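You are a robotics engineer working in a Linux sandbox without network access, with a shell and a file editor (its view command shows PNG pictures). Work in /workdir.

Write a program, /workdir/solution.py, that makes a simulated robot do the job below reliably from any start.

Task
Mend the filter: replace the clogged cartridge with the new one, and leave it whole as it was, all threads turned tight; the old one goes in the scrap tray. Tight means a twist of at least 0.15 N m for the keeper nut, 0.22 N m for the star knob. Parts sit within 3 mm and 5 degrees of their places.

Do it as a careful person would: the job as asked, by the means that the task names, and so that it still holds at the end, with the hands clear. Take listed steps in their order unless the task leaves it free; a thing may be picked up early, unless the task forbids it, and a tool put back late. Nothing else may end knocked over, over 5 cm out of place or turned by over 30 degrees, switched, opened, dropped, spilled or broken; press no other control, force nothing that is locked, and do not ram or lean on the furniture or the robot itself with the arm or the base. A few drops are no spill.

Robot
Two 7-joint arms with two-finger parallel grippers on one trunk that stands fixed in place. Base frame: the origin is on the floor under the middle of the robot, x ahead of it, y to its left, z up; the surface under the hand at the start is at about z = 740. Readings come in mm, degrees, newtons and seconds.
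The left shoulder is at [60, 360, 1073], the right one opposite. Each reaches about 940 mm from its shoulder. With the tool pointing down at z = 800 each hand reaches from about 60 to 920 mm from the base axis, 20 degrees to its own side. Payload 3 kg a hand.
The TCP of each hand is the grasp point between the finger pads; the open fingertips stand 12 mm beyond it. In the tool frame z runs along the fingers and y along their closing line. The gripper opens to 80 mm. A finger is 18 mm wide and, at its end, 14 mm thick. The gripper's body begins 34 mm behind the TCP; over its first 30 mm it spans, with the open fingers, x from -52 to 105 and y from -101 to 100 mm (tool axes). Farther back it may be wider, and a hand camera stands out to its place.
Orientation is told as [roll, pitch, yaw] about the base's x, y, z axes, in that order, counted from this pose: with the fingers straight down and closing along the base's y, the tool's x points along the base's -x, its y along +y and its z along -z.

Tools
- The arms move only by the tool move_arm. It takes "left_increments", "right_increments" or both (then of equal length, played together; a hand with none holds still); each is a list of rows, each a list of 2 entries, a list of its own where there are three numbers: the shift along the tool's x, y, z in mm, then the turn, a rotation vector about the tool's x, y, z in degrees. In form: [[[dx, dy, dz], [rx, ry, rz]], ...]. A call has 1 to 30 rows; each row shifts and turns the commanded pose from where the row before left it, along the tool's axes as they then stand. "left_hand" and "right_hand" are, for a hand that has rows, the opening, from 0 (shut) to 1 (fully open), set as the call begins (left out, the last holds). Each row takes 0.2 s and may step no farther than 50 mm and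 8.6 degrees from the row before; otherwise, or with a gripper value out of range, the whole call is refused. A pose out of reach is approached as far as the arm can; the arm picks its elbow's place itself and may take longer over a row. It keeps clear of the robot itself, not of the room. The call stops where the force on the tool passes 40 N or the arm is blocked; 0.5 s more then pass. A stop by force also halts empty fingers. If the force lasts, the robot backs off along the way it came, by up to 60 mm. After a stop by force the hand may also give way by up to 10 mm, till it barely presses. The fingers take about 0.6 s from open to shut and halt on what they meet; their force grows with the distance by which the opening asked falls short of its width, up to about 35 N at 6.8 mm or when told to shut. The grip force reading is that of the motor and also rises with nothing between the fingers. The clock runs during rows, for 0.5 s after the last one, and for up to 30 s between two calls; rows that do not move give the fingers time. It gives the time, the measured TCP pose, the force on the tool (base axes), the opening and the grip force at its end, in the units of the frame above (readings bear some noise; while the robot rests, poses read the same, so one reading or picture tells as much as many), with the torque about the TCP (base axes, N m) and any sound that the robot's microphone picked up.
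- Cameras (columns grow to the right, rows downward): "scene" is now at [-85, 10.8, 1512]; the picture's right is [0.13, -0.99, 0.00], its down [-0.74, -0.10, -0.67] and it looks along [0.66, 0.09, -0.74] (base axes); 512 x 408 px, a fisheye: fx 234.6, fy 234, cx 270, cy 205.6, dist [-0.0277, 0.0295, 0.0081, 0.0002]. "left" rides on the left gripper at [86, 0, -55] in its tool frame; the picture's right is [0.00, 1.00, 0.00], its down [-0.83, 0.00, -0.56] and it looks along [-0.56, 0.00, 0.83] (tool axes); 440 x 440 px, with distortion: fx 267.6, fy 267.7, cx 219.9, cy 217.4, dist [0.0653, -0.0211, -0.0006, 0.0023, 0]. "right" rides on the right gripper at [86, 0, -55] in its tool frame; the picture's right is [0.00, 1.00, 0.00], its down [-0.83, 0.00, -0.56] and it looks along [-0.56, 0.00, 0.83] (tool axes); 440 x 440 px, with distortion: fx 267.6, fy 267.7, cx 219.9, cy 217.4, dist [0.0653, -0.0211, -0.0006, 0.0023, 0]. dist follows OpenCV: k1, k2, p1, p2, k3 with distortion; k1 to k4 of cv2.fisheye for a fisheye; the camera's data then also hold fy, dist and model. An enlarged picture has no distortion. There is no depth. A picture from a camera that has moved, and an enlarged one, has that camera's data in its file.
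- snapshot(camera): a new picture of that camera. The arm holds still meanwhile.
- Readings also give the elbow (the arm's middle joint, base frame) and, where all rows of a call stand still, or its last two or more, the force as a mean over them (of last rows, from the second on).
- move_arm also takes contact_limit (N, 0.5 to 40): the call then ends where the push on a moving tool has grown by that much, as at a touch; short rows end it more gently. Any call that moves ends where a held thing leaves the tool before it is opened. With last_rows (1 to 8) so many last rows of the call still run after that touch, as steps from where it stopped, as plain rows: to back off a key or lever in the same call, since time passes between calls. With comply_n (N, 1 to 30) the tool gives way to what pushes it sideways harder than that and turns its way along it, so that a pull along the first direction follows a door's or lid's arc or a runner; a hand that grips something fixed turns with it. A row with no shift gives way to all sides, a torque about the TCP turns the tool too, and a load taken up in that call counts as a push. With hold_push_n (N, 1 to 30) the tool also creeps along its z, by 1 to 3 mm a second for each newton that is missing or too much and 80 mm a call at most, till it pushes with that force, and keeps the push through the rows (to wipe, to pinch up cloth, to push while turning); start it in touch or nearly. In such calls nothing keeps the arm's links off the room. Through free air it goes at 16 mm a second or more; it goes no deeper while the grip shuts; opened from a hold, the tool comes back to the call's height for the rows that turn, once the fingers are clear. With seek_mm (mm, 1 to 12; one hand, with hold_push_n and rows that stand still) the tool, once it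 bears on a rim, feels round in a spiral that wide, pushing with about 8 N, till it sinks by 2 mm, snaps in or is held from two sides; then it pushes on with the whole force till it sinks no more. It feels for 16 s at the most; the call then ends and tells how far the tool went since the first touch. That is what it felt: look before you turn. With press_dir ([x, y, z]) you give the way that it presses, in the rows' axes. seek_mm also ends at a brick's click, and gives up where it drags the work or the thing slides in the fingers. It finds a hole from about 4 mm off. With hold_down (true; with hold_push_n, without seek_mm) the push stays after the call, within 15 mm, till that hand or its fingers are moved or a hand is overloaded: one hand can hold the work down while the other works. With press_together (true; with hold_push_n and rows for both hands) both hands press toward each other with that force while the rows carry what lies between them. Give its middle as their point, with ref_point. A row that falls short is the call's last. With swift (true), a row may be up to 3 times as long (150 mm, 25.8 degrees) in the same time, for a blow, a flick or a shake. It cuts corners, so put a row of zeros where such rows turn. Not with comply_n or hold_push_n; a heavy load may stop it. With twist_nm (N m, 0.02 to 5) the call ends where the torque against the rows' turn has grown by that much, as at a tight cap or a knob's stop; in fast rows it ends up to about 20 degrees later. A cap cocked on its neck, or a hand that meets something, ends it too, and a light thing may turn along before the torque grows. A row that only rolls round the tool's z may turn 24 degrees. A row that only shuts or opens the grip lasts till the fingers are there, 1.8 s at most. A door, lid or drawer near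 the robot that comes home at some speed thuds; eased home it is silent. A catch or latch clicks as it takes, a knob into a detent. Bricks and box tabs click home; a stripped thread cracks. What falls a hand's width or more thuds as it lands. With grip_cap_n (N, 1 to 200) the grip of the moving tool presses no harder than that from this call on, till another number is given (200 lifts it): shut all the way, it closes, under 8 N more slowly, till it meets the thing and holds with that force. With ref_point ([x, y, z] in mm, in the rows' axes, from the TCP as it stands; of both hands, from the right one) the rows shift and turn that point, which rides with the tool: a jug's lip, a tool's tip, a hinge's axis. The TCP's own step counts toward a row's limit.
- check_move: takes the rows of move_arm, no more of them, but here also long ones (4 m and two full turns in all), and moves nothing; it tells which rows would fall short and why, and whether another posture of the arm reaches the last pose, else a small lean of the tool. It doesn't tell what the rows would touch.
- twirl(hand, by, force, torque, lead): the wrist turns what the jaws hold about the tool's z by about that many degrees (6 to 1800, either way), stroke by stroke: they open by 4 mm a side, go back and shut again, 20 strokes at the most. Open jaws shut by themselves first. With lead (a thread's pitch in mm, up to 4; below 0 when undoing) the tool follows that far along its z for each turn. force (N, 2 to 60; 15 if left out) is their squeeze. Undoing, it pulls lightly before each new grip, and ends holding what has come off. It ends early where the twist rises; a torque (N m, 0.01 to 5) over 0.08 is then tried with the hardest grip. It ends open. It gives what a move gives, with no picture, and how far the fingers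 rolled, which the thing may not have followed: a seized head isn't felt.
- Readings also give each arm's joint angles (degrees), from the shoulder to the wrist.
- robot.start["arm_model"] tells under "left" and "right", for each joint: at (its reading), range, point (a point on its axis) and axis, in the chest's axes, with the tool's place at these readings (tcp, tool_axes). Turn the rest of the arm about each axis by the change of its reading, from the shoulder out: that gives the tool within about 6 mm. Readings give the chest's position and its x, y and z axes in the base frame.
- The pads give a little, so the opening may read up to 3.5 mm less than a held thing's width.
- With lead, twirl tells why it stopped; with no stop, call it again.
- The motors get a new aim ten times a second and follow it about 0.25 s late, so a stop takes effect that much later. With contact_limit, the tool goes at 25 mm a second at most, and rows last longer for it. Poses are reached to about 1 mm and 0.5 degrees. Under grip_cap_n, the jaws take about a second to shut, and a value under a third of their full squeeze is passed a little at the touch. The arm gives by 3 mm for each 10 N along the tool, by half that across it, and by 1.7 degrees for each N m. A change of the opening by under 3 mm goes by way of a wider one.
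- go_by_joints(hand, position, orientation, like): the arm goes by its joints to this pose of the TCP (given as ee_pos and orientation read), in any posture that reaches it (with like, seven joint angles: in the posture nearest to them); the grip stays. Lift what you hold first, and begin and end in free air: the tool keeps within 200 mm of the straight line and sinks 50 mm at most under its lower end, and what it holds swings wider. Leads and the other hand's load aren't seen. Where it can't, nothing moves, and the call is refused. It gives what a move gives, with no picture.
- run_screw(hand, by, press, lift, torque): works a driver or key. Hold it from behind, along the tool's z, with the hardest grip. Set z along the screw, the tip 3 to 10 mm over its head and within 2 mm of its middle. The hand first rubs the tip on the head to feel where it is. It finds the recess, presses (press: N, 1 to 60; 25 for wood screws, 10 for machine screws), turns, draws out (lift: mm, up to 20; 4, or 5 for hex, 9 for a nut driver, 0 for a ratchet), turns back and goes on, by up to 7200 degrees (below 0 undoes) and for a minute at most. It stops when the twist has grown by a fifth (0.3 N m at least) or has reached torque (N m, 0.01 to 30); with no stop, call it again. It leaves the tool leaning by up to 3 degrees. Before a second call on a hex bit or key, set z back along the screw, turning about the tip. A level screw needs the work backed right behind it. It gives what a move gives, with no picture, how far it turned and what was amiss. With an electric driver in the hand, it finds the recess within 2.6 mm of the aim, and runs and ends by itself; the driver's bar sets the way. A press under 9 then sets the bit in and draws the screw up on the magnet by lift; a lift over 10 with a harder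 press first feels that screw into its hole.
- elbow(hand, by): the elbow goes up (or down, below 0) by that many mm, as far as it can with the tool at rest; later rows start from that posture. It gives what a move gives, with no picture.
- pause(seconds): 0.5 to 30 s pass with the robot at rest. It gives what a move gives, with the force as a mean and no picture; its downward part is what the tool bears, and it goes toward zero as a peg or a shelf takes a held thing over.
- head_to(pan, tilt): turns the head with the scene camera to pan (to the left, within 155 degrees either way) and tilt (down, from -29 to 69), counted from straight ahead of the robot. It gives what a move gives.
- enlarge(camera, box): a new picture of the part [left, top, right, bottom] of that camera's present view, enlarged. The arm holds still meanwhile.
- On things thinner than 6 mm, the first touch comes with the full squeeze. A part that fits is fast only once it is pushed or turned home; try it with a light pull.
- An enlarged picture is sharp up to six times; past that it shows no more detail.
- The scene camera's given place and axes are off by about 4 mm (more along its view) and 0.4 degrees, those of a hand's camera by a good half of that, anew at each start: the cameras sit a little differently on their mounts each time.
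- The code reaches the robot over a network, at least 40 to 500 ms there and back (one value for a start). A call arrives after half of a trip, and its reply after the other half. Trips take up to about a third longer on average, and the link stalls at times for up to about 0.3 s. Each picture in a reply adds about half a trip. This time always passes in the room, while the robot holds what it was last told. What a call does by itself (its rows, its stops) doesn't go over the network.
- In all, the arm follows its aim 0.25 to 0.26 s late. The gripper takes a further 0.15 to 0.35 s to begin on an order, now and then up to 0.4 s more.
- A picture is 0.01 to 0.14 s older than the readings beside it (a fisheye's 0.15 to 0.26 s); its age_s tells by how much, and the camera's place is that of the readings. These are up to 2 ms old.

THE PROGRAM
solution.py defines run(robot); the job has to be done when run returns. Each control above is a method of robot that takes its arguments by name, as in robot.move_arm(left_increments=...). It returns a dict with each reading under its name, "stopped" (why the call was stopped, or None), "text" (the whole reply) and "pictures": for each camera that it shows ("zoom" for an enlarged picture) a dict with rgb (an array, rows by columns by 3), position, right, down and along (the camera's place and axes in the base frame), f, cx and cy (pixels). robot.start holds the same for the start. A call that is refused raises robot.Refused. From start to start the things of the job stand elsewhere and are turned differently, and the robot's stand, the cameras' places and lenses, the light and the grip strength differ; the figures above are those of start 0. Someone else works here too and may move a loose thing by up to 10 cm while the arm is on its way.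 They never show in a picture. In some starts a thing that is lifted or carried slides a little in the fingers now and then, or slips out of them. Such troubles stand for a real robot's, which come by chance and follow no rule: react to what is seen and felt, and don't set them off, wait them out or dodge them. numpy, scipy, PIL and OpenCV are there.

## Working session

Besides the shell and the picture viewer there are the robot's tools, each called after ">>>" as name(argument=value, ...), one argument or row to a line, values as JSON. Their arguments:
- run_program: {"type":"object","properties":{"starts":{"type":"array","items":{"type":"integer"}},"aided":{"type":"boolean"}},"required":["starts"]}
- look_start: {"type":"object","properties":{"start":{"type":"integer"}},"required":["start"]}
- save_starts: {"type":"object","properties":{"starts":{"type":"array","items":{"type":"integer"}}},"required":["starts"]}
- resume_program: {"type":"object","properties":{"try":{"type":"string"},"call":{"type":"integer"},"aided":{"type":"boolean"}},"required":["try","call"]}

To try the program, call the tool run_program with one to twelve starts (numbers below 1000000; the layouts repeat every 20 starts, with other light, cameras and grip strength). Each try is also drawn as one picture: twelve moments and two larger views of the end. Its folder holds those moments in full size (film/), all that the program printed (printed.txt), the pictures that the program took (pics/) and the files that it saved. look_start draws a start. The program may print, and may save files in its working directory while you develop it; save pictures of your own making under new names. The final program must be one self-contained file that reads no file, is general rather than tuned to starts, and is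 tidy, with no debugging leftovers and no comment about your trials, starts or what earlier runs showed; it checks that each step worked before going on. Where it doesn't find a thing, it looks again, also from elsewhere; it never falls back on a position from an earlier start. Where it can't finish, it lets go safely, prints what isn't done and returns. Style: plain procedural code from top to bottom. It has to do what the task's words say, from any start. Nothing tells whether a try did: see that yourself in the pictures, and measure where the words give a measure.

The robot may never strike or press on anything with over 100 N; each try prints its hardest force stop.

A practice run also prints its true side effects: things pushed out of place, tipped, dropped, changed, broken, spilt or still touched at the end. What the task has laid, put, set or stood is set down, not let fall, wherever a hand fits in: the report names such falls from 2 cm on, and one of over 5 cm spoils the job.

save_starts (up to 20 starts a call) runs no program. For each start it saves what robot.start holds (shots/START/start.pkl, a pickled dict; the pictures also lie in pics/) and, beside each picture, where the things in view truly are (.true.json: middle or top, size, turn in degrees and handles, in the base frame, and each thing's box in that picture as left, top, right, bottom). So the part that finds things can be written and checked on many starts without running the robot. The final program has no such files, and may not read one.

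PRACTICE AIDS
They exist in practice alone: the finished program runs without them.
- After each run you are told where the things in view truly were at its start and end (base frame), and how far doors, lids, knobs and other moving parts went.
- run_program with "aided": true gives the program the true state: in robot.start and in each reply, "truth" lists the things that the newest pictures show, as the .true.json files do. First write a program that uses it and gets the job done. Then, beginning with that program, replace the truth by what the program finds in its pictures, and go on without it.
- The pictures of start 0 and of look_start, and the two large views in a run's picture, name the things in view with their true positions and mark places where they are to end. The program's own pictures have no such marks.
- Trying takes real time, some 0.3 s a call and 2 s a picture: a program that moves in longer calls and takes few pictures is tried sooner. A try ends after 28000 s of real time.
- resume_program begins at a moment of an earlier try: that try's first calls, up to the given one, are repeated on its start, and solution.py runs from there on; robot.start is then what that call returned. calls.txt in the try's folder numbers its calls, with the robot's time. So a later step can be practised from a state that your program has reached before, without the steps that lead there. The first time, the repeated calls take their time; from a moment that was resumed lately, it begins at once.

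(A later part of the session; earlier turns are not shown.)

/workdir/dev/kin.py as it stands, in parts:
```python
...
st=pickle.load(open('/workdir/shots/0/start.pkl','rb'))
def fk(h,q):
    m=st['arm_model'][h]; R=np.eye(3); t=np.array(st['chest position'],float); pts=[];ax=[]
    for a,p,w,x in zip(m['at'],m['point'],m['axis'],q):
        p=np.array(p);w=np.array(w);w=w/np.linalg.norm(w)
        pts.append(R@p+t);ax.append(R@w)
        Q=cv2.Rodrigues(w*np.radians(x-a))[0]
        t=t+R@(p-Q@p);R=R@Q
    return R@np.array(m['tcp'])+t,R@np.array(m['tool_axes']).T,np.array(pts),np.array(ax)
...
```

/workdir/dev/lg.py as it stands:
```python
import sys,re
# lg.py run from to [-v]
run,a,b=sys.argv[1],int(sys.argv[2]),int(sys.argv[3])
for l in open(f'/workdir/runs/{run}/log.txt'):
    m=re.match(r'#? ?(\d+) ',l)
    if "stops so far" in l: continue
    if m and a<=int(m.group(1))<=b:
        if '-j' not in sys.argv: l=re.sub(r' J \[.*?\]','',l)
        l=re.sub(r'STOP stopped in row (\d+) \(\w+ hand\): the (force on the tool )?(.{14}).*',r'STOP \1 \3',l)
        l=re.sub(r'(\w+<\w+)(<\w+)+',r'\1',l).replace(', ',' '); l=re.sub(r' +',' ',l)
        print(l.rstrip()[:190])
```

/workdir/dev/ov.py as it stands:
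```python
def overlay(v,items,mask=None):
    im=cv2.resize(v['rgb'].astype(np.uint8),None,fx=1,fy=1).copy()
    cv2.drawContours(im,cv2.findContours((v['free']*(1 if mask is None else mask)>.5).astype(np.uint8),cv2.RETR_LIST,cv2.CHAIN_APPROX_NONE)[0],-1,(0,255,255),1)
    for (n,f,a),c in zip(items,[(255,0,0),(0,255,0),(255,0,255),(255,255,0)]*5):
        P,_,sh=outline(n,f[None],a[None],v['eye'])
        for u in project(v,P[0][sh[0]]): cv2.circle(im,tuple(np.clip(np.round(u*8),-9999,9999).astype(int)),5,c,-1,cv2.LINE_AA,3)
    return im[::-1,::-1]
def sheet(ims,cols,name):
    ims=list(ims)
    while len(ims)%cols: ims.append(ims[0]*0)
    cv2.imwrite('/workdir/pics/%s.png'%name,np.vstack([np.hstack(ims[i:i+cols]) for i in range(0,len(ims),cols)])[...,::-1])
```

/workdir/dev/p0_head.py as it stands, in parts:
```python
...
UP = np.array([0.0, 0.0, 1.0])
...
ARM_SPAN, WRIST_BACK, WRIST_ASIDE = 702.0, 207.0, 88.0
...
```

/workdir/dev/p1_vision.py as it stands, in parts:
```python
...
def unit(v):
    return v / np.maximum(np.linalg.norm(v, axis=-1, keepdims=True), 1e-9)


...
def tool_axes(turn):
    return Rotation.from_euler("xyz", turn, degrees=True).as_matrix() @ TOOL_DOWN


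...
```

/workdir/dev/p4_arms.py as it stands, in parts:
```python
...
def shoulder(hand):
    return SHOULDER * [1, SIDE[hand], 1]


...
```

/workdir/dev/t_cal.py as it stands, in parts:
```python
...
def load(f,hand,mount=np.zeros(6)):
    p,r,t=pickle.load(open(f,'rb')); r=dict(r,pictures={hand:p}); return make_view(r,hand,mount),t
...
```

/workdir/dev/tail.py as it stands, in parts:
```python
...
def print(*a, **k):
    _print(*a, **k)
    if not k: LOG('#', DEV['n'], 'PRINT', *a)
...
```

```bash
cd /workdir && cat dev/p3_map.py; cat dev/p2_scene.py; grep -l "leant" runs/01[67]*/log.txt; grep -h "leant" runs/01[67]*/log.txt | cut -c1-200
```

```text
# ---------------------------------------------------------------- the map

def cells(points):
    """The map's row and column under each point."""
    index = np.round((points[..., :2] - GRID[0, 0, :2]) / CELL).astype(int)
    return tuple(np.moveaxis(np.clip(index, 0, np.array(GRID.shape[:2]) - 1), -1, 0))


def depth_in_tray(job, points):
    """How far the points lie inside the tray's outer rim; below 0 outside."""
    centre, yaw = job["tray"]
    local = (points - centre) @ heading(np.array([yaw, yaw + 90])).T
    return (TRAY_SIZE / 2 - abs(local)).min(-1)


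def floor_at(job, point):
    return job["table"] + TRAY_FLOOR * (depth_in_tray(job, point) > 0)


def height_map(job, without=None):
    """How high things stand over the table, leaving out the held part and the one named."""
    depth = depth_in_tray(job, GRID)
    heights = np.maximum(job["fixed"], TRAY_RIM * ((depth > -2) & (depth < 6))).astype(np.float32)
    for name, (foot, axis) in job["where"].items():
        for drum in PARTS[name]["drums"] if name != without else []:
            points = drum_points(drum, foot, axis)
            hull = cv2.convexHull(np.stack(cells(points)[::-1], 1).astype(np.int32))
            layer = cv2.fillConvexPoly(np.zeros_like(heights), hull, float(points[:, 2].max() - job["table"]))
            heights = np.maximum(heights, layer)
    return heights


def widened(heights, margin):
    """The map with all things made wider by the margin and higher by half of it."""
    size = 2 * int(margin / CELL) + 1
    wide = cv2.dilate(heights, cv2.getStructuringElement(cv2.MORPH_ELLIPSE, (size, size)))
    return wide + 0.5 * margin * (wide > 0)


def fit_tray(job, view):
    """The tray near where it was, orange inside its outline and grey outside: (score, middle, yaw)."""
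    vote = (likeness(job, view, "orange") - likeness(job, view, "grey")) * view["free"]
    if job["held"]:
        blank(vote, view, hull_points(job["held"]["name"], *held_pose(job)))
    sides, shares = np.repeat(np.arange(4), 8), np.tile(np.linspace(-0.4, 0.4, 8), 4)
    out, along = TRAY_SIZE[sides % 2] / 2, TRAY_SIZE[1 - sides % 2] * shares
    (centre, yaw), best = job["tray"], np.zeros(3)
    for step, counts in ((12, (11, 11, 3)), (4, (3, 3, 3)), (1, (3, 3, 3))):
        trial = best + step * np.array(list(itertools.product(*(range(-n, n + 1) for n in counts))))
        facing = yaw + trial[:, 2:] + 90 * sides
        normal = heading(facing)
        rim = centre + trial[:, None] * [1, 1, 0] + out[:, None] * normal + along[:, None] * heading(facing + 90)
        rim[..., 2] += TRAY_RIM * (np.sum((view["eye"] - rim) * normal, -1) < 0)
        score = np.mean([np.sign(by) * sample(vote, project(view, rim - by * normal))
                         for by in (-18, -8, -2, 2, 8, 18)], (0, 2)) - np.linalg.norm(trial, axis=1) / 5000
        best = trial[score.argmax()]
    NOTE("tray", best, score.max())
    return score.max(), centre + best * [1, 1, 0], yaw + best[2]


def open_pixels(job, view, name):
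    """Where the picture shows the table top, and none of the other things that the map holds."""
    heights = widened(height_map(job, name), 2 * CELL) * (depth_in_tray(job, GRID) < -10)
    rows, columns = view["free"].shape
    pixels = np.stack(np.meshgrid(np.arange(1, columns, 3), np.arange(1, rows, 3)), -1)
    rays = np.dstack([(pixels - view["centre"]) / view["f"], np.ones(pixels.shape[:2])]) @ view["axes"].T
    rays /= np.maximum(-rays[..., 2:], 0.05)
    drop = view["eye"][2] - job["table"]
    shows = job["top"][cells(view["eye"] + rays * drop)]
    for z in np.arange(0, min(drop, LEAFLET_HEIGHT), 6):
        shows &= heights[cells(view["eye"] + rays * (drop - z))] <= z
    return cv2.resize(shows.astype(np.float32), (columns, rows)) * cv2.erode(view["free"], np.ones((9, 9)))


def fit_loose(job, view, like, name, point):
    """The best pose, standing or lying, of a part seen toward the point: (score, foot, axis)."""
    floor, ray, span = floor_at(job, point), point - view["eye"], radius(name) + 3
    standing = point + ray * (floor + (middle(name) + height(name)) / 2 - point[2]) / ray[2]
    lying = point + ray * (floor + radius(name) - point[2]) / ray[2]
    fits = [fit_upright([view], name, at_height(standing, floor), [span, span]),
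            fit_lying([view], name, lying, 0, span, 180 if name == "filter bowl" else 90)]
    rated = [(score + min(colour_match(view, like, name, foot, axis) - 0.3, 0), foot, axis) for foot, axis, score in fits]
    NOTE("loose", name, [(s, f, a, x[2]) for (s, f, a), x in zip(rated, fits)])
    return max(rated, key=lambda rating: rating[0] + 0.05 * rating[2][2])


def find_part(job, view, name):
    """The pose of a part that stands or lies anywhere on the table, or None."""
    like = likeness(job, view, PARTS[name]["colour"]) * open_pixels(job, view, name)
    level = job["table"] + (middle(name) + radius(name)) / 2
    chart, size = from_above(view, like, level), int(1.5 * radius(name) / CELL) | 1
    blobs = cv2.blur(chart, (size, size)) - cv2.blur(chart, (3 * size, 3 * size))
    rated = []
    while len(rated) < 4 and blobs.max() > 0.15:
        point = GRID.reshape(-1, 3)[blobs.argmax()] + level * UP
        blobs[apart(GRID, point) < 2.5 * radius(name)] = 0
        rated.append(fit_loose(job, view, like, name, point))
    score, foot, axis = max(rated, key=lambda rating: rating[0], default=(0, None, None))
    return (foot, axis) if score > 0.5 else None


# ---------------------------------------------------------------- the scene camera

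def spot_filter(job, view):
    """The place on the table with a blue base, a blue lid and a black knob over it, or None."""
    blue, black = likeness(job, view, "blue"), likeness(job, view, "black")
    marks = [(blue, (-25, y, 140), 1) for y in (-20, 0, 20)] + [(blue, (0, y, 140), 1) for y in (-28, 28)]
    marks += [(blue, (-15, y, z), 1) for y in (-37, 37) for z in (15, 30)] + [(black, (0, 0, 178), 2)]
    marks += [(blue, (0, y, z), -1) for y in (-50, 50) for z in (90, 140)]
    marks += [(blue, (0, 0, 200), -1), (blue, (-62, 0, 0), -1), (black, (0, 0, 215), -1)]
    places = GRID[(GRID[..., 0] < 1000) & (abs(GRID[..., 1]) < 500)] + job["table"] * UP
    score = sum(weight * sample(image, project(view, places + offset)) for image, offset, weight in marks)
    best = places[np.argmax(score)]
    return places[(score > score.max() - 1) & (apart(places, best) < 20)].mean(0) if score.max() > 6 else None


def spot_tray(job, view):
    """The middle and the yaw of the orange scrap tray, or None."""
    orange = from_above(view, likeness(job, view, "orange"), job["table"] + 0.7 * TRAY_RIM) > 0.5
    orange = cv2.morphologyEx(orange.astype(np.uint8), cv2.MORPH_CLOSE, np.ones((3, 3)))
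    count, labels, stats, _ = cv2.connectedComponentsWithStats(orange)
    trays = []
    for label in range(1, count):
        if stats[label, cv2.CC_STAT_AREA] * CELL ** 2 > 0.4 * TRAY_SIZE.prod():
            centre, size, yaw = cv2.minAreaRect(GRID[labels == label][:, :2].astype(np.float32))
            if abs(np.sort(size) - TRAY_SIZE).max() < 25:
                trays.append((at_height(centre, job["table"]), (yaw + 45) % 90 - 45))
    return min(trays, key=lambda tray: apart(tray[0], job["rod"]), default=None)


def leaflet_heights(job, view):
    """The map of the leaflet, a leaning white board, from the bright straight edge at its foot."""
    light = cv2.GaussianBlur(np.log(from_above(view, view["rgb"].mean(2), job["table"]) + 20), (0, 0), 1)
    edge = np.clip(cv2.Sobel(light, -1, 0, 1) / 8, -0.05, 0.1)
    edge[(abs(GRID - job["rod"] - [150, 0, 0])[..., :2] > [270, 620]).any(2)] = 0
    along = np.arange(-LEAFLET_WIDTH / 2, LEAFLET_WIDTH / 2, CELL)[:, None]
    found = []
    for yaw in range(-40, 41, 2):
        line = np.zeros((121, 121), np.float32)
        line[tuple(np.round(60 + along * heading(yaw + 90)[:2] / CELL).astype(int).T)] = 1 / len(along)
        score = cv2.filter2D(edge, -1, line, borderType=cv2.BORDER_CONSTANT)
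        found.append((score.max(), yaw, GRID.reshape(-1, 3)[score.argmax()]))
    score, yaw, centre = max(found)
    depth, aside = (GRID - centre) @ heading(yaw), (GRID - centre) @ heading(yaw + 90)
    inside = (abs(aside) < LEAFLET_WIDTH / 2 + 15) & (depth < LEAFLET_DEPTH) & (score > 0.02)
    return np.clip(2.8 * (depth + CELL), 0, LEAFLET_HEIGHT) * inside


def chart_table(job, view):
    """Note where the table is bare, and how high the leaflet, the hoses and the filter's base stand."""
    offset, away = GRID - job["rod"], apart(GRID, job["rod"])
    hoses = from_above(view, likeness(job, view, "green"), job["table"] + 18) > 0.5
    hoses |= (abs(offset[..., 0] - 90) < 90) & (abs(offset[..., 1]) < 28)
    lugs = (abs(offset[..., 0]) < 12) & (abs(offset[..., 1]) < 68)
    layers = [leaflet_heights(job, view), 30 * hoses, 10 * lugs, 36 * (away < 47), ROD_TOP * (away < 8)]
    job["fixed"] = np.max(layers, 0).astype(np.float32)
    grey = from_above(view, likeness(job, view, "grey"), job["table"])
    rows = grey[:, abs(offset[0, :, 1]) < 300].mean(1) > 0.3
    columns = grey[abs(offset[:, 0, 0] + 200) < 80].mean(0) > 0.6
    job["top"] = np.outer(rows, columns)
    job["bare"] = job["top"] & (job["fixed"] == 0)
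runs/017_start10/log.txt
runs/017_start15/log.txt
runs/017_start6/log.txt
# 284 TEXT ['the right forearm leant on something, up to 16 N']
# 252 TEXT ['the right forearm leant on something, up to 24 N']
# 253 TEXT ['the right forearm leant on something, up to 47 N', 'hardest press of base, trunk or arm so far: 44 N']
# 254 TEXT ['the right forearm leant on something, up to 14 N', 'hardest press of base, trunk or arm so far: 44 N']
# 255 TEXT ['the right forearm leant on something, up to 10 N', 'hardest press of base, trunk or arm so far: 44 N']
# 257 TEXT ['the right forearm leant on something, up to 10 N', 'hardest press of base, trunk or arm so far: 44 N']
# 262 TEXT ['the right forearm leant on something, up to 23 N', 'hardest press of base, trunk or arm so far: 44 N']
# 263 TEXT ['the right forearm leant on something, up to 32 N', 'hardest press of base, trunk or arm so far: 44 N']
# 264 TEXT ['the right forearm leant on something, up to 37 N', 'hardest press of base, trunk or arm so far: 44 N']
# 265 TEXT ['the right forearm leant on something, up to 12 N', 'hardest press of base, trunk or arm so far: 44 N']
# 266 TEXT ['the right forearm leant on something, up to 9 N', 'hardest press of base, trunk or arm so far: 44 N']
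# 268 TEXT ['the right forearm leant on something, up to 9 N', 'hardest press of base, trunk or arm so far: 44 N']
# 273 TEXT ['the right forearm leant on something, up to 10 N', 'hardest press of base, trunk or arm so far: 44 N']
# 286 TEXT ['the right forearm leant on something, up to 15 N']
# 287 TEXT ['the right forearm leant on something, up to 15 N']
# 288 TEXT ['the right forearm leant on something, up to 27 N']
# 289 TEXT ['the right forearm leant on something, up to 9 N']
# 290 TEXT ['the right forearm leant on something, up to 8 N']
# 292 TEXT ['the right forearm leant on something, up to 8 N']
# 298 TEXT ['the right forearm leant on something, up to 13 N']
# 299 TEXT ['the right forearm leant on something, up to 17 N']
# 300 TEXT ['the right forearm leant on something, up to 19 N']
# 308 TEXT ['the right forearm leant on something, up to 5 N']
# 309 TEXT ['the right forearm leant on something, up to 9 N']
# 310 TEXT ['the right forearm leant on something, up to 16 N']
# 311 TEXT ['the right forearm leant on something, up to 16 N']
# 312 TEXT ['the right forearm leant on something, up to 17 N']
# 313 TEXT ['the right forearm leant on something, up to 5 N']
# 321 TEXT ['the right forearm leant on something, up to 13 N']
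# 322 TEXT ['the right forearm leant on something, up to 6 N']
```

```bash
cd /workdir && grep "step\|PRINT" runs/017_start1/log.txt | cut -c1-160; python3 dev/lg.py 017_start1 283 345 -j
```

```text
# 0 step measure filter t 0
# 56 step locate new cartridge t 92.4
# 62 step take_off star knob t 103.8
# 108 step take_off sealing collar t 250.3
# 125 step take_off filter bowl t 281.1
# 145 step take_off keeper nut t 321.6
# 238 step take_off carbon block t 661.1
# 260 step scrap clogged cartridge t 701.9
# 283 step put_on new cartridge t 748.5
# 317 PRINT Setback: the right arm did not get through: out of reach.
# 322 PRINT Setback: the right arm did not get through: out of reach.
# 401 PRINT Setback: the right arm did not get through: out of reach.
# 416 PRINT Setback: the right arm did not get through: out of reach.
# 435 PRINT Setback: the right arm has no way to [600.  51. 981.].
# 538 step put_on carbon block t 1153.8
# 566 step put_on keeper nut t 1203.9
# 700 PRINT The keeper nut is tight: 0.31 N m.
# 705 step put_on filter bowl t 1616.7
# 734 step put_on sealing collar t 1672.0
# 759 step put_on star knob t 1711.1
# 862 PRINT The star knob is tight: 0.39 N m.
# 867 PRINT The filter is whole and tight, with the new cartridge; the clogged one is in the tray.
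# 283 tray [1. 6. 1.] 0.681796923923419
# 283 step put_on new cartridge t 748.5
285 754.1 travel<retire r [429.3 -448.8 1132.4] [0.1 0.0 0.0] F [-1.0 -0.4 -0.2] Tz 0.02 op 79.7 J [-14 -32 0 140 0 71 -14]
287 758.2 travel<take_up l [713.7 368.8 816.9] [0.0 0.0 -0.2] F [-0.5 0.2 -0.5] Tz -0.01 op 76.4 J [4 38 -6 102 6 39 -4]
# 289 loose new cartridge 0.73/0.73 [0.7 0.4 0.5] t0 | 0.42/0.42 [13.8 5.1 1.5] t90 TRUE ([714.0 367.0 765.0] 0)
290 761.0 settle<pick_up l [714.2 366.8 816.3] [0.0 0.0 0.3] F [0.3 -0.1 0.6] Tz -0.03 op 76.4 J [5 38 -6 102 6 39 -4]
291 764.2 pick_up<move_aside l [716.0 367.4 776.4] [0.0 0.0 -0.2] F [-1.1 -0.4 -0.7] Tz 0.04 op 76.4 J [4 43 -5 101 6 35 -4]
292 765.6 settle<pick_up l [715.1 367.4 775.2] [0.0 0.0 -0.2] F [-0.8 0.4 0.9] Tz -0.02 op 76.4 J [4 43 -5 101 6 35 -4]
293 767.8 close_on<pick_up l [714.7 367.4 775.3] [-0.1 0.0 0.2] F [-0.8 -0.6 0.0] Tz 0.02 op 50.5 J [4 43 -5 101 6 35 -4]
# 294 hand new cartridge 0.00/0.00 [ 0.7 -0. 0.5] t0 | 0.00/0.65 [0.9 0.4 0.5] t0 TRUE ([714.0 367.0 765.0] 0)
295 770.7 pick_up<move_aside l [714.5 365.9 799.6] [0.0 0.0 0.2] F [0.1 -0.3 -0.7] Tz 0.02 op 50.5 J [4 40 -5 102 6 37 -4]
297 776.0 travel<take_up l [419.7 384.0 819.5] [-0.1 0.0 0.2] F [-0.1 -0.6 -0.5] Tz -0.03 op 50.5 J [5 4 -8 162 3 13 -5]
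# 299 hand new cartridge 0.00/0.00 [ 0.9 -0.4 0.7] t0 | 0.00/0.76 [ 1.1 -0. 0.7] t0 TRUE ([419.0 384.0 809.0] 0)
300 778.2 settle<set_down l [419.4 380.0 820.3] [-0.1 0.0 0.2] F [0.0 -0.2 -1.2] Tz 0.02 op 50.5 J [5 4 -8 162 2 13 -5]
301 782.0 set_down<park l [419.8 379.5 775.4] [-0.1 0.0 0.2] F [-1.4 0.2 6.5] Tz -0.02 op 50.5 J [1 14 -2 160 9 4 -9] STOP 14 changed by as
302 783.7 let_go<set_down l [419.8 379.5 775.4] [-0.1 0.0 0.2] F [0.5 0.2 -0.9] Tz 0.0 op 72.4 J [2 14 -2 160 9 4 -9]
303 786.2 set_down<park l [419.1 379.9 824.4] [0.0 0.0 0.2] F [0.2 -0.2 -0.5] Tz -0.04 op 72.4 J [5 3 -8 163 2 13 -4]
# 304 loose new cartridge 0.71/0.71 [0.3 0.4 0.5] t0 | 0.47/0.47 [-0.9 0.1 1.5] t90 TRUE ([419.0 379.0 765.0] 0)
306 790.6 travel<retire l [432.3 449.5 1134.2] [-0.1 0.0 0.2] F [-0.3 0.3 0.6] Tz -0.04 op 72.4 J [1 -32 -12 140 -6 71 -7]
# 307 check passable<travel right hand would fall short: row 16 (row 16: joint 5 at its end (1 is at the shoulder); short by 5.0 mm and 1.0 degrees; another posture of the arm reaches the la
309 798.2 travel<take_up r [421.0 379.5 834.5] [0.0 68.2 -121.1] F [0.5 -0.3 -0.2] Tz -0.02 op 75.6 J [112 98 -75 71 164 19 103]
# 310 check passable<take_up right hand would fall short: row 1 (row 1: joint 2 5 at its end (1 is at the shoulder); short by 28.0 mm and 1.0 degrees; no clear posture reaches the last pose 
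312 800.8 travel<take_up r [417.5 378.0 836.5] [0.0 68.0 -128.8] F [0.1 -0.7 -0.2] Tz 0.0 op 75.6 J [108 92 -67 64 160 5 99]
# 314 loose new cartridge 0.88/0.88 [0.1 0.7 0.5] t0 | 0.35/0.35 [5.1 0.9 1.5] t90 TRUE ([419.0 379.0 765.0] 0)
315 803.4 settle<pick_up r [418.1 379.2 836.3] [-0.1 68.0 -129.3] F [-0.7 -0.5 0.2] Tz -0.03 op 75.6 J [108 92 -67 62 160 4 99]
316 807.6 pick_up<fetch r [418.4 381.1 783.5] [0.6 66.8 -128.7] F [0.0 -0.4 0.0] Tz -0.01 op 75.6 J [103 99 -67 52 162 0 100]
317 808.7 settle<pick_up r [418.4 381.2 783.7] [0.6 66.8 -128.8] F [-0.1 0.2 -0.3] Tz -0.01 op 75.6 J [103 99 -67 52 162 0 100]
# 317 TEXT ['right hand out of reach approached as far as the arm can: row 1 (row 1: joint 2 5 at its end (1 is at the shoulder); short by 4.0 mm and 2.0 degrees)']
# 317 PRINT Setback: the right arm did not get through: out of reach.
318 810.3 let_go<free_hand r [418.4 381.2 783.6] [0.6 66.8 -128.8] F [0.6 0.6 0.0] Tz -0.01 op 79.6 J [103 99 -67 52 162 0 100]
321 815.0 travel<take_up r [418.2 380.8 813.8] [0.5 66.8 -128.8] F [-0.3 -0.4 0.2] Tz 0.0 op 79.6 J [105 93 -65 58 159 2 99]
322 816.7 travel<take_up r [418.8 380.6 832.8] [-0.2 66.9 -116.8] F [-0.8 1.2 0.4] Tz -0.02 op 75.6 J [113 98 -76 75 163 26 102]
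# 322 TEXT ['right hand out of reach approached as far as the arm can: row 4 (row 4: joint 2 5 at its end (1 is at the shoulder); short by 2.0 mm and 3.0 degrees)']
# 322 PRINT Setback: the right arm did not get through: out of reach.
323 818.3 let_go<free_hand r [419.1 380.5 832.8] [-0.2 66.9 -116.8] F [-0.3 0.1 -0.1] Tz 0.0 op 79.9 J [113 98 -76 75 163 26 102]
326 823.4 travel<take_up r [419.1 381.7 836.4] [0.5 66.5 -114.0] F [1.3 -0.4 0.0] Tz 0.06 op 76.0 J [114 98 -76 76 163 29 101]
# 327 check passable<take_up right hand would fall short: row 1 (row 1: joint 2 5 at its end (1 is at the shoulder); short by 46.0 mm and 2.0 degrees; no clear posture reaches the last pose 
329 825.5 travel<take_up r [418.1 378.8 836.5] [0.8 68.1 -120.1] F [-0.1 0.8 0.6] Tz 0.03 op 76.0 J [113 98 -76 72 163 19 103]
# 330 check passable<take_up right hand would fall short: row 1 (row 1: joint 2 5 at its end (1 is at the shoulder); short by 38.0 mm and 1.0 degrees; no clear posture reaches the last pose 
332 828.3 travel<take_up r [419.0 380.1 836.5] [-0.9 68.0 -130.0] F [0.1 -0.1 -0.4] Tz -0.02 op 76.0 J [107 92 -67 62 159 4 101]
# 333 check passable<take_up right hand would fall short: row 1 (row 1: joint 2 5 at its end (1 is at the shoulder); short by 9.0 mm and 1.0 degrees; another posture of the arm reaches the l
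# 334 check passable<travel right hand would fall short: row 4 (row 4: joint 2 5 at its end (1 is at the shoulder); short by 3.0 mm and 5.0 degrees; another posture of the arm reaches the la
336 835.6 travel<retire r [429.6 -451.1 1133.3] [-0.2 -0.2 0.3] F [-0.8 0.9 0.2] Tz 0.01 op 76.0 J [104 51 -133 138 35 83 -46]
338 839.1 travel<take_up l [418.3 382.1 814.5] [0.3 0.0 -0.2] F [-0.2 0.5 0.3] Tz -0.03 op 76.5 J [6 5 -9 162 2 11 -5]
# 340 loose new cartridge 0.70/0.70 [0.4 0.5 0.5] t0 | 0.47/0.47 [-2.9 0.7 1.5] t90 TRUE ([419.0 379.0 765.0] 0)
341 841.5 settle<pick_up l [419.7 379.7 817.3] [0.3 0.0 -0.2] F [0.4 0.3 -0.3] Tz 0.04 op 76.5 J [6 4 -9 162 2 12 -4]
342 845.0 pick_up<move_aside l [419.9 378.7 774.5] [-0.2 0.0 -0.1] F [0.1 0.3 -0.2] Tz -0.02 op 76.5 J [2 14 -2 160 10 4 -11]
343 846.3 settle<pick_up l [420.0 380.4 776.0] [-0.2 0.0 0.4] F [-0.5 -0.8 -0.6] Tz -0.01 op 76.5 J [2 14 -2 160 10 5 -10]
344 848.5 close_on<pick_up l [420.1 380.4 776.0] [-0.2 0.0 0.3] F [-0.4 0.3 -0.6] Tz 0.0 op 50.2 J [2 14 -2 160 10 5 -11]
# 345 hand new cartridge 0.00/0.00 [ 0.4 -0. 0.5] t0 | 0.00/0.70 [1. 0.4 0.5] t0 TRUE ([419.0 380.0 765.0] 0)
```

```bash
cd /workdir && cat dev/env.py; ls runs/017_start1 | grep job; cat > dev/t_map.py <<'E'
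import sys
exec(open('/workdir/dev/env.py').read())
import glob,pickle
for run in sys.argv[1:]:
    fs=sorted(glob.glob(f'/workdir/runs/{run}/job*.pkl'))
    j=pickle.load(open(fs[7],'rb'))
    print(run,fs[7][-8:],'rod',j['rod'][:2].round(),{k.split()[-1][:5]+k[0]:tuple((v[0]-j['rod'])[:2].round().astype(int).tolist()) for k,v in j['where'].items()})
E
python3 dev/t_map.py 017_start{1,2,3,4,5,6,10,11,12,13,14,15}
```

```text
import pickle,time,glob,sys,json
for _f in sorted(glob.glob('/workdir/dev/p[0-9]_*.py')): exec(open(_f).read())
exec(open('/workdir/dev/ov.py').read())
np.set_printoptions(precision=2,suppress=True,linewidth=200)
def NOTE(*a): pass
def snaps(run):
    out=[]
    for f in sorted(glob.glob(f'/workdir/runs/{run}/snap*.pkl')):
        cam,r,st,who=pickle.load(open(f,'rb')); t=r.get('truth') or []; t=t['things'] if isinstance(t,dict) else t
        out.append(dict(n=int(f[-8:-4]),cam=cam,r=r,st=st,who=who,truth={x['name']:x for x in t}))
    return out
def jobof(run,s):
    fs=sorted(glob.glob(f'/workdir/runs/{run}/job*.pkl')); j=pickle.load(open(fs[0],'rb')); j.update(s['st']); j['readings']=s['r']; return j
def viewof(s,mount=None): return make_view(s['r'],s['cam'],s['st']['mount'][s['cam']] if mount is None else mount)
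def viewof(s,mount=None):
    v=make_view(s['r'],s['cam'],s['st']['mount'][s['cam']] if mount is None else mount)
    return dict(v,eye=v['eye']+s['st'].get('bias',{}).get(s['cam'],0))
def crop(v,items,c=None,hh=110,size=440,gamma=.7):
    n,f,a=items[0]; c=project(v,f+a*middle(n)) if c is None else c; k=size/2/hh
    A=np.array([[k,0,-k*(c[0]-hh)],[0,k,-k*(c[1]-hh)]])
    im=cv2.warpAffine((255*(v['rgb']/255)**gamma).astype(np.uint8),A,(size,size),flags=cv2.INTER_CUBIC)
    for (n,f,a),col in zip(items,[(0,255,0),(255,0,0),(255,0,255),(255,255,0)]*4):
        P,_,sh=outline(n,f[None],a[None],v['eye'])
        for u in project(v,P[0][sh[0]]): cv2.circle(im,tuple(np.clip(np.round(A@np.r_[u,1]),-9999,9999).astype(int)),1,col,-1)
    return im[::-1,::-1]
job0056.pkl
job0062.pkl
job0108.pkl
job0125.pkl
job0145.pkl
job0238.pkl
job0260.pkl
job0283.pkl
job0538.pkl
job0566.pkl
job0705.pkl
job0734.pkl
job0759.pkl
017_start1 0283.pkl rod [685.  51.] {'cartrn': (28, 317), 'knobs': (-160, 127), 'collas': (-204, 191), 'bowlf': (-264, -10), 'nutk': (-165, -130), 'blockc': (-205, -231), 'cartrc': (15, -287)}
017_start2 0269.pkl rod [685.  50.] {'cartrn': (26, 99), 'knobs': (-166, 130), 'collas': (-85, 130), 'bowlf': (-265, 269), 'nutk': (-166, -129), 'blockc': (-205, -30), 'cartrc': (21, -285)}
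017_start3 0269.pkl rod [685.  -0.] {'cartrn': (59, 146), 'knobs': (-166, 120), 'collas': (-166, 200), 'bowlf': (-265, -19), 'nutk': (-165, -140), 'blockc': (-264, -177), 'cartrc': (18, -283)}
017_start4 0270.pkl rod [685. 101.] {'cartrn': (-7, 284), 'knobs': (-164, 138), 'collas': (-165, 60), 'bowlf': (-266, 280), 'nutk': (-166, -119), 'blockc': (-205, -220), 'cartrc': (19, -285)}
017_start5 0282.pkl rod [636. 150.] {'cartrn': (-123, 65), 'knobs': (-152, 170), 'collas': (-235, 132), 'bowlf': (5, 252), 'nutk': (-155, -130), 'blockc': (-256, -89), 'cartrc': (16, -285)}
017_start6 0280.pkl rod [635.  50.] {'cartrn': (-10, 186), 'knobs': (-153, 129), 'collas': (-234, 128), 'bowlf': (-157, 311), 'nutk': (-153, -129), 'blockc': (-255, -128), 'cartrc': (16, -289)}
017_start10 0258.pkl rod [635.  51.] {'cartrn': (48, 317), 'knobs': (-154, 130), 'collas': (-233, 130), 'bowlf': (-154, 310), 'nutk': (-155, -131), 'blockc': (-256, -91), 'cartrc': (14, -289)}
017_start11 0298.pkl rod [734. 100.] {'cartrn': (-144, 163), 'knobs': (-176, 53), 'collas': (-253, 120), 'bowlf': (-234, 319), 'nutk': (-155, -141), 'blockc': (-254, -100), 'cartrc': (15, -287)}
017_start12 0288.pkl rod [685.   1.] {'cartrn': (-45, 88), 'knobs': (-174, 138), 'collas': (-185, 60), 'bowlf': (-65, 281), 'nutk': (-166, -119), 'blockc': (-205, -221), 'cartrc': (16, -285)}
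017_start13 0264.pkl rod [685. 100.] {'cartrn': (-125, -32), 'knobs': (-164, 120), 'collas': (-165, 200), 'bowlf': (-66, 339), 'nutk': (-166, -140), 'blockc': (-266, -99), 'cartrc': (13, -287)}
017_start14 0289.pkl rod [685.  51.] {'cartrn': (-200, 70), 'knobs': (-90, 102), 'collas': (-144, 171), 'bowlf': (-266, 290), 'nutk': (-166, -129), 'blockc': (-205, -229), 'cartrc': (14, -286)}
017_start15 0246.pkl rod [685.   1.] {'cartrn': (20, 144), 'knobs': (-165, 141), 'collas': (-165, 61), 'bowlf': (-265, 280), 'nutk': (-167, -121), 'blockc': (-205, -220), 'cartrc': (15, -287)}
```

```bash
cd /workdir && python3 dev/lg.py 017_start10 262 300 -j | cut -c1-170; python3 dev/lg.py 017_start15 248 256 -j | cut -c1-170
```

```text
262 693.8 travel<take_up l [682.9 368.0 815.1] [0.0 0.1 -0.3] F [0.8 0.7 -0.2] Tz 0.02 op 76.3 J [0 34 0 110 0 35 -1]
# 264 loose new cartridge 0.75/0.75 [ 0.4 -0.2 -0. ] t0 | 0.48/0.48 [19.5 6.3 1. ] t90 TRUE ([684.0 368.0 765.0] 0)
265 696.1 settle<pick_up l [684.7 368.0 815.8] [0.0 0.0 0.2] F [-0.4 0.4 0.0] Tz -0.04 op 76.3 J [0 34 0 110 0 35 0]
266 699.6 pick_up<move_aside l [685.1 368.5 775.6] [0.0 0.0 0.2] F [0.0 0.3 1.0] Tz 0.04 op 76.3 J [0 39 0 108 0 32 0]
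267 701.8 close_on<pick_up l [685.0 368.4 775.1] [0.0 0.1 0.2] F [0.5 -0.1 -0.8] Tz 0.01 op 50.5 J [0 39 0 108 0 31 0]
# 268 hand new cartridge 0.00/0.00 [ 0.4 -0. -0. ] t0 | 0.00/0.76 [ 0.5 0.9 -0. ] t0 TRUE ([684.0 368.0 765.0] 0)
269 704.4 pick_up<move_aside l [685.4 368.4 800.5] [0.0 0.1 0.2] F [-0.9 0.3 0.3] Tz 0.05 op 50.5 J [0 36 0 109 0 34 0]
271 707.5 travel<take_up l [600.3 240.3 818.4] [0.0 -0.1 -0.1] F [-0.9 -0.1 -0.4] Tz 0.01 op 50.5 J [10 25 1 126 -1 28 13]
# 273 hand new cartridge 0.00/0.00 [ 0.9 -1.1 0.3] t0 | 0.00/0.69 [ 0.9 0.2 -0.1] t0 TRUE ([599.0 241.0 808.0] 0)
274 711.9 set_down<park l [600.8 240.6 775.1] [0.0 0.0 0.4] F [0.7 1.0 -0.6] Tz 0.0 op 50.5 J [11 31 1 124 -1 23 13] STOP 14 changed by as
275 713.5 let_go<set_down l [599.8 240.6 774.9] [0.0 0.0 0.4] F [-0.3 -0.6 0.2] Tz -0.04 op 72.1 J [11 31 1 125 -1 23 13]
276 716.0 set_down<park l [600.1 240.9 824.1] [0.0 -0.1 0.4] F [-0.3 0.9 1.4] Tz -0.01 op 72.1 J [10 24 1 126 -1 29 13]
# 277 loose new cartridge 0.75/0.75 [ 1. -0.2 -0. ] t0 | 0.46/0.46 [ 0.1 -0.7 1. ] t90 TRUE ([598.0 241.0 765.0] 0)
279 720.5 travel<retire l [431.9 450.5 1134.2] [-0.2 -0.1 -0.2] F [-0.9 0.9 1.0] Tz 0.02 op 72.1 J [-2 -32 -9 140 -5 71 -9]
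281 726.3 travel<take_up r [598.5 240.1 835.8] [-0.2 67.6 -113.0] F [0.6 0.3 0.7] Tz 0.05 op 75.6 J [23 61 32 75 131 13 10]
# 283 loose new cartridge 0.79/0.79 [-0.1 -0.3 -0. ] t0 | 0.33/0.33 [4.6 1.4 1. ] t90 TRUE ([598.0 241.0 765.0] 0)
284 731.0 pick_up<fetch r [598.3 240.3 785.5] [1.0 68.2 -112.2] F [-0.2 0.0 -0.8] Tz 0.0 op 75.6 J [25 66 30 71 133 17 8] STOP 15 arm was blocke
# 284 TEXT ['the right forearm leant on something up to 16 N']
286 732.5 travel<take_up r [599.0 240.0 787.1] [1.0 68.2 -112.2] F [-0.2 -0.4 0.0] Tz -0.01 op 75.6 J [25 66 30 72 133 17 8]
287 735.4 travel<take_up r [533.2 80.7 922.9] [0.7 68.2 -111.7] F [0.4 -0.4 0.1] Tz -0.02 op 79.5 J [0 28 41 120 135 27 11]
# 288 loose new cartridge 0.65/0.65 [-0.5 -0.2 -0. ] t0 | 0.44/0.44 [ 1.7 11.4 1. ] t90 TRUE ([598.0 241.0 765.0] 0)
# 288 loose new cartridge -0.00/0.22 [-220.6 367.5 -0. ] t0 | -0.01/0.19 [-230.1 350.6 1. ] t90 TRUE ([598.0 241.0 765.0] 0)
# 288 loose new cartridge -0.10/0.18 [-195.3 175.4 -0. ] t0 | 0.09/0.33 [-220.3 245.6 1. ] t90 TRUE ([598.0 241.0 765.0] 0)
# 288 loose new cartridge -0.13/0.19 [-178.7 116. -0. ] t0 | -0.04/0.28 [-184.7 131.3 1. ] t90 TRUE ([598.0 241.0 765.0] 0)
290 741.8 travel<retire r [433.0 -449.6 1131.9] [0.2 0.3 0.2] F [0.3 -0.7 0.1] Tz 0.0 op 79.5 J [-28 -32 12 140 7 71 -20]
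292 745.5 travel<take_up l [583.3 241.7 860.1] [-0.2 0.0 -0.2] F [0.5 0.7 0.3] Tz 0.02 op 80.1 J [9 17 3 130 -1 32 13]
# 293 loose new cartridge 0.78/0.78 [ 0.7 -0.3 -0. ] t0 | 0.44/0.44 [12.9 3.6 1. ] t90 TRUE ([598.0 241.0 765.0] 0)
295 749.9 travel<retire l [429.3 449.3 1133.0] [0.2 0.0 -0.2] F [0.7 -0.3 0.6] Tz -0.01 op 80.1 J [-3 -32 -8 140 -5 71 -9]
297 756.0 travel<take_up r [596.5 240.3 834.6] [-0.1 67.6 -112.8] F [-1.4 0.2 0.0] Tz -0.01 op 75.9 J [1 98 84 84 32 -25 54]
# 299 loose new cartridge 0.80/0.80 [-0.2 -0.4 -0. ] t0 | 0.32/0.32 [4.3 1.4 1. ] t90 TRUE ([598.0 241.0 765.0] 0)
300 760.9 pick_up<fetch r [599.9 240.4 781.8] [-0.3 68.1 -113.3] F [-0.4 -1.3 -0.1] Tz -0.01 op 75.9 J [3 99 73 82 8 -21 81]
248 638.6 travel<take_up r [705.1 145.2 914.6] [-0.6 67.8 -121.4] F [0.3 0.9 1.0] Tz 0.0 op 75.6 J [18 51 27 77 118 13 32]
249 640.3 travel<take_up r [705.6 144.9 836.8] [0.5 68.0 -120.9] F [-0.1 0.4 0.3] Tz 0.0 op 75.6 J [20 60 23 73 126 17 23]
# 251 loose new cartridge 0.71/0.77 [0.1 0.1 0.5] t0 | 0.19/0.42 [-1.2 -0.8 1.5] t90 TRUE ([705.0 145.0 765.0] 0)
252 644.9 pick_up<fetch r [704.9 145.0 785.9] [0.8 68.3 -120.1] F [0.6 -0.3 -0.3] Tz 0.02 op 75.6 J [21 66 22 69 126 20 21]
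# 252 TEXT ['the right forearm leant on something up to 24 N']
253 646.4 settle<pick_up r [705.8 146.7 787.6] [0.8 68.7 -120.0] F [0.7 0.3 -0.6] Tz 0.01 op 75.6 J [21 66 22 68 126 20 20] STOP 2 arm was blocke
# 253 TEXT ['the right forearm leant on something up to 47 N' 'hardest press of base trunk or arm so far: 44 N']
# 253 PRINT Setback: the right arm did not get through: stopped in row 2 (right hand): the arm was blocked (forearm on something outside); the commanded pose is now the m
254 647.9 let_go<free_hand r [705.9 146.2 787.0] [-0.3 68.6 -121.0] F [-0.3 0.0 -0.2] Tz 0.03 op 79.6 J [21 66 22 68 126 20 21]
# 254 TEXT ['the right forearm leant on something up to 14 N' 'hardest press of base trunk or arm so far: 44 N']
# 255 TEXT ['the right forearm leant on something up to 10 N' 'hardest press of base trunk or arm so far: 44 N']
```

```bash
cd /workdir && cat > /tmp/k1.py <<'E'
import sys; sys.path.insert(0,'/workdir/dev')
from kin import *
np.set_printoptions(precision=0,suppress=True,linewidth=200)
print(st['arm_model']['right']['range'], st['arm_model']['left']['range'])
for q,F in (([25,66,30,71,133,17,8],[635,50]),([21,66,22,69,126,20,21],[685,0]),([20,60,23,73,126,17,23],[685,0]),([23,61,32,75,131,13,10],[635,50])):
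    t,R,pts,ax=fk('right',q)
    # wrist centre = intersection of axes 5, 6
    def meet(i,j):
        A=np.c_[ax[i],-ax[j]]; s=np.linalg.lstsq(A,pts[j]-pts[i],rcond=None)[0]; return pts[i]+s[0]*ax[i]
    w=meet(4,5); top=np.r_[F,920.]
    d=top-w
    print('tcp',t,'wrist',w,'elbow',pts[3],'ax5',100*ax[4],'ax6',100*ax[5],'rodtop along5',round(d@ax[4]),'along6',round(d@ax[5]),'third',round(d@np.cross(ax[4],ax[5])))
E
python3 /tmp/k1.py; python3 dev/lg.py 017_start6 282 288 -j | cut -c1-170; grep -h "reach_round<pull_off r\|close_on<pick_up r" runs/017_start{2,5,11}/log.txt | cut -c1-170
```

```text
[[-164.0, 164.0], [-99.0, 99.0], [-164.0, 164.0], [6.0, 174.0], [-164.0, 164.0], [-33.0, 179.0], [-209.0, 119.0]] [[-164.0, 164.0], [-99.0, 99.0], [-164.0, 164.0], [6.0, 174.0], [-164.0, 164.0], [-33.0, 179.0], [-209.0, 119.0]]
tcp [615. 233. 797.] wrist [535.  92. 953.] elbow [ 330. -189. 1136.] ax5 [ 37.  69. -62.] ax6 [ 92. -35.  16.] rodtop along5 28 along6 102 third 41
tcp [716. 132. 787.] wrist [602.  13. 940.] elbow [ 347. -217. 1131.] ax5 [ 51.  57. -65.] ax6 [ 86. -37.  35.] rodtop along5 48 along6 69 third 20
tcp [717. 128. 833.] wrist [600.  13. 987.] elbow [ 342. -223. 1165.] ax5 [ 52.  59. -62.] ax6 [ 85. -36.  38.] rodtop along5 78 along6 52 third 56
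tcp [613. 223. 831.] wrist [532.  89. 992.] elbow [ 328. -199. 1165.] ax5 [ 37.  71. -59.] ax6 [ 93. -32.  19.] rodtop along5 53 along6 94 third 76
282 661.0 travel<take_up r [625.1 235.1 840.3] [0.0 68.1 -120.7] F [0.4 -1.0 0.3] Tz -0.01 op 76.2 J [34 58 17 71 147 16 12]
# 284 loose new cartridge 0.80/0.80 [-0.2 -1.1 0.5] t0 | 0.39/0.39 [ 4.1 -1. 1.5] t90 TRUE ([625.0 236.0 765.0] 0)
285 662.5 settle<pick_up r [624.5 235.3 835.7] [0.0 68.1 -121.3] F [0.4 -0.3 -0.3] Tz 0.0 op 76.2 J [34 59 16 71 148 16 11]
286 666.2 pick_up<fetch r [625.3 237.6 782.5] [0.3 68.1 -121.0] F [-1.0 -0.8 -1.1] Tz -0.05 op 76.2 J [35 66 15 66 149 18 10]
# 286 TEXT ['the right forearm leant on something up to 15 N']
287 667.2 settle<pick_up r [622.8 237.2 781.6] [0.3 68.3 -120.2] F [0.7 0.0 0.2] Tz 0.01 op 76.2 J [35 65 15 67 147 19 10]
# 287 TEXT ['the right forearm leant on something up to 15 N']
288 668.3 settle<pick_up r [622.8 235.7 780.5] [-0.5 67.8 -121.2] F [0.4 -0.1 -1.0] Tz 0.03 op 76.2 J [35 65 15 67 147 18 11] STOP 2 arm was blocke
# 288 TEXT ['the right forearm leant on something up to 27 N']
# 288 PRINT Setback: the right arm did not get through: stopped in row 2 (right hand): the arm was blocked (forearm on something outside); the commanded pose is now the m
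144 311.8 settle<reach_round<pull_off r [685.4, 49.7, 872.6] [0.5, 43.1, -96.8] F [0.5, 0.0, -0.2] Tz 0.0 op 54.2 J [-2, 50, 39, 96, 25, 20, 94] 
234 637.1 settle<reach_round<pull_off r [685.6, 51.0, 843.2] [0.0, 43.0, -97.2] F [1.1, 0.0, -0.3] Tz 0.0 op 74.4 J [14, 47, 19, 92, 52, 27, 77] 
235 638.4 settle<reach_round<pull_off r [684.6, 49.6, 842.8] [0.0, 43.0, -97.2] F [0.4, 0.5, -0.1] Tz -0.01 op 74.4 J [14, 47, 19, 92, 53, 27, 76] 
251 668.1 settle<reach_round<pull_off r [682.1, 31.3, 844.9] [-0.9, 67.9, -97.9] F [-0.3, 0.1, -0.5] Tz 0.02 op 74.0 J [4, 49, 23, 94, 86, 42, 41] 
149 314.6 settle<reach_round<pull_off r [635.0, 149.6, 905.4] [0.1, 43.0, -96.9] F [-0.6, 0.3, -0.1] Tz -0.03 op 53.9 J [12, 45, 33, 94, 31, 18, 100] 
151 318.6 settle<reach_round<pull_off r [636.4, 150.6, 873.5] [0.1, 43.0, -96.9] F [-0.7, -0.5, -0.6] Tz -0.02 op 53.9 J [12, 49, 33, 93, 31, 16, 98] 
152 319.9 settle<reach_round<pull_off r [634.1, 149.5, 874.2] [-0.5, 43.0, -97.3] F [-0.3, -0.1, -0.2] Tz -0.02 op 53.9 J [12, 49, 33, 93, 31, 16, 98] 
153 321.0 settle<reach_round<pull_off r [635.0, 150.8, 874.2] [0.2, 43.1, -96.8] F [-0.2, 0.1, 0.4] Tz -0.01 op 53.9 J [12, 49, 33, 93, 31, 16, 98] 
243 637.7 settle<reach_round<pull_off r [635.3, 150.7, 877.2] [-0.3, 43.1, -97.2] F [-0.3, -0.6, 0.4] Tz -0.02 op 74.3 J [37, 44, 2, 89, 66, 29, 81] 
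260 671.0 settle<reach_round<pull_off r [630.8, 128.9, 846.6] [0.4, 68.3, -96.8] F [-0.4, -0.2, 0.0] Tz 0.05 op 74.2 J [29, 46, 6, 93, 106, 44, 39] 
261 672.3 settle<reach_round<pull_off r [631.5, 130.2, 846.8] [-0.8, 67.7, -97.9] F [-0.9, 0.6, 0.8] Tz -0.02 op 74.2 J [29, 46, 5, 93, 105, 44, 40] 
263 677.3 settle<reach_round<pull_off r [635.4, 149.7, 814.7] [0.1, 68.0, -97.1] F [0.3, -0.2, 0.4] Tz -0.04 op 74.2 J [30, 53, 6, 87, 106, 43, 39] 
264 678.5 settle<reach_round<pull_off r [635.5, 149.9, 814.9] [0.0, 68.1, -96.7] F [-0.2, -0.3, -0.3] Tz -0.01 op 74.2 J [30, 53, 6, 87, 105, 43, 39] 
265 679.7 settle<reach_round<pull_off r [634.4, 151.1, 815.0] [0.1, 68.0, -97.1] F [0.0, 0.9, -0.4] Tz 0.01 op 74.2 J [30, 53, 6, 87, 106, 43, 39] 
263 656.3 settle<reach_round<pull_off r [734.2, 99.3, 844.9] [0.2, 42.7, -97.3] F [-0.1, 1.2, 0.0] Tz 0.03 op 73.6 J [29, 57, 2, 71, 57, 37, 84] 
279 682.4 settle<reach_round<pull_off r [732.0, 80.3, 846.8] [0.1, 68.3, -96.9] F [-1.4, 0.4, -0.2] Tz -0.04 op 74.2 J [17, 57, 12, 76, 86, 46, 51] 
281 687.1 settle<reach_round<pull_off r [734.3, 100.2, 815.0] [0.1, 68.3, -96.8] F [0.4, 0.4, 0.5] Tz 0.01 op 74.2 J [20, 63, 10, 69, 88, 45, 51] 
```

```bash
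cd /workdir && ls runs/017_start15 | grep -v "snap\|job"; ls runs/017_start15/film; ls shots | head -30
```

```text
calls.txt
film
film.png
log.txt
pics
printed.txt
solution.py
00_0s.png
01_48s.png
02_86s.png
03_153s.png
04_222s.png
05_354s.png
06_498s.png
07_729s.png
08_859s.png
09_1066s.png
10_1246s.png
11_1509s.png
0
1
10
11
12
13
14
15
16
17
18
19
2
3
4
5
6
7
8
9
```

```bash
cd /workdir && cat > /tmp/k2.py <<'E'
import sys,re,glob; sys.path.insert(0,'/workdir/dev')
import kin
exec(open('/workdir/dev/env.py').read())
np.set_printoptions(precision=0,suppress=True,linewidth=200)
rows=[]
for f in sorted(glob.glob('/workdir/runs/01[3-7]*/log.txt')):
    for l in open(f):
        m=re.match(r'(\d+) [\d.]+ (\S+) ([lr]) (\[.*?\]) (\[.*?\]) .* J (\[.*?\])',l)
        if m and re.match('close_on|set_down|let_go',m.group(2)):
            rows.append((f[14:-8],int(m.group(1)),{'l':'left','r':'right'}[m.group(3)],np.r_[eval(m.group(4)),eval(m.group(5))],eval(m.group(6))))
out=[]
for run,n,h,pose,q in rows:
    t,R,pts,ax=kin.fk(h,np.array(q)+0.5*np.sign(q))
    A=np.c_[ax[4],-ax[5]]; s=np.linalg.lstsq(A,pts[5]-pts[4],rcond=None)[0]; w=pts[4]+s[0]*ax[4]+pose[:3]-t
    along=tool_axes(pose[3:])[:,2]; wrist=pose[:3]-WRIST_BACK*along
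    to=(shoulder(h)-wrist)/2+100*UP
    hinge=unit(np.cross(to,along)); c=wrist+88*np.cross(along,hinge)
    out.append((np.linalg.norm(c+75*hinge-w-75*ax[5]),np.linalg.norm(c-75*hinge-w-75*ax[5]),np.linalg.norm(c-w),run,n,h,pose,q,(w+75*ax[5])[2]-740,w[2]-740))
o=np.array([x[:3] for x in out]); print(len(o),np.percentile(o,[50,90,99],axis=0))
k=int(np.argmin(np.median(o[:,:2],0)))
seen=set()
for x in sorted(out,key=lambda x:-x[k]):
    key=(x[3],x[5],tuple((x[6]/20).round()))
    if key in seen: continue
    seen.add(key); print(round(x[k]),round(x[2]),*x[3:8],round(x[8]),round(x[9]))
    if len(seen)>25: break
E
python3 /tmp/k2.py
```

```text
844 [[163.  22.  16.]
 [203.  86.  65.]
 [223. 132. 101.]]
227 173 017_start1 402 right [ 420.  381.  783.    1.   67. -128.] [103, 99, -67, 52, 163, 0, 99] 179 111
190 145 017_start1 323 right [ 419.  380.  833.   -0.   67. -117.] [113, 98, -76, 75, 163, 26, 102] 223 156
169 129 017_start2 247 right [ 481.   19.  813.    0.   43. -117.] [23, 29, 19, 122, 139, 12, 16] 296 282
167 127 017_start2 245 right [ 481.   20.  763.    0.   43. -117.] [26, 36, 15, 119, 144, 16, 10] 242 234
133 102 017_start2 324 right [ 480.   20.  763.    0.   43. -105.] [21, 36, 19, 120, 123, 17, 19] 249 231
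131 100 017_start5 255 right [378.  60. 765.  -0.  43. -97.] [44, 30, 7, 129, 129, 24, 20] 251 234
130 99 016_start5 265 right [380.  60. 764.  -0.  43. -97.] [41, 31, 9, 128, 128, 24, 19] 249 233
129 100 017_start5 256 right [380.  61. 815.  -0.  43. -97.] [42, 23, 9, 132, 122, 21, 28] 304 281
129 98 016_start5 267 right [379.  60. 813.  -0.  43. -97.] [39, 23, 12, 132, 122, 21, 27] 301 279
127 96 017_start10 235 right [379. -41. 765.  -0.  43. -97.] [13, 27, 25, 140, 126, 25, 7] 241 235
124 96 017_start13 298 right [419.   1. 764.   0.  43. -97.] [20, 31, 20, 131, 119, 22, 16] 248 234
123 92 016_start8 315 right [379. -40. 766.   0.  43. -97.] [16, 26, 22, 140, 125, 26, 8] 244 237
118 91 017_start6 257 right [380. -79. 764.   0.  43. -97.] [9, 25, 24, 144, 121, 27, 6] 241 235
116 89 016_start8 232 right [380. -39. 816.   0.  43. -97.] [13, 17, 27, 144, 119, 24, 19] 301 284
116 89 017_start13 243 right [419.   2. 815.  -0.  43. -97.] [22, 22, 20, 135, 113, 22, 27] 304 281
114 88 017_start10 236 right [380. -42. 814.  -0.  43. -97.] [10, 17, 29, 144, 119, 23, 18] 299 282
110 84 017_start11 333 right [480.  -0. 765.   0.  43. -97.] [23, 34, 14, 124, 108, 24, 26] 253 230
108 81 017_start6 258 right [381. -80. 813.   0.  43. -97.] [7, 15, 28, 148, 115, 27, 18] 297 280
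107 81 016_start8 591 right [480. -81. 759.  -0.  43. -98.] [-3, 35, 31, 131, 100, 20, 20] 244 227
107 81 016_start7 231 right [479. -38. 762.  -0.  43. -98.] [8, 34, 25, 127, 105, 21, 22] 248 228
104 80 016_start7 233 right [480. -38. 812.   1.  43. -97.] [7, 26, 27, 132, 100, 21, 30] 301 275
104 78 017_start11 275 right [480.  -1. 814.   0.  43. -98.] [25, 26, 13, 128, 102, 24, 36] 305 275
103 77 016_start19 798 left [399.  83. 753.   0.   0. -39.] [-70, -51, 121, 138, 81, 42, -52] 219 220
100 75 017_start4 352 right [519. -18. 757.  -0.  43. -97.] [8, 39, 26, 120, 95, 19, 30] 245 219
100 75 017_start13 322 right [520. -40. 757.   0.  43. -97.] [7, 38, 24, 122, 95, 21, 29] 245 221
98 75 017_start14 362 right [518. -79. 757.   0.  43. -97.] [-2, 38, 29, 126, 91, 20, 27] 245 222
```

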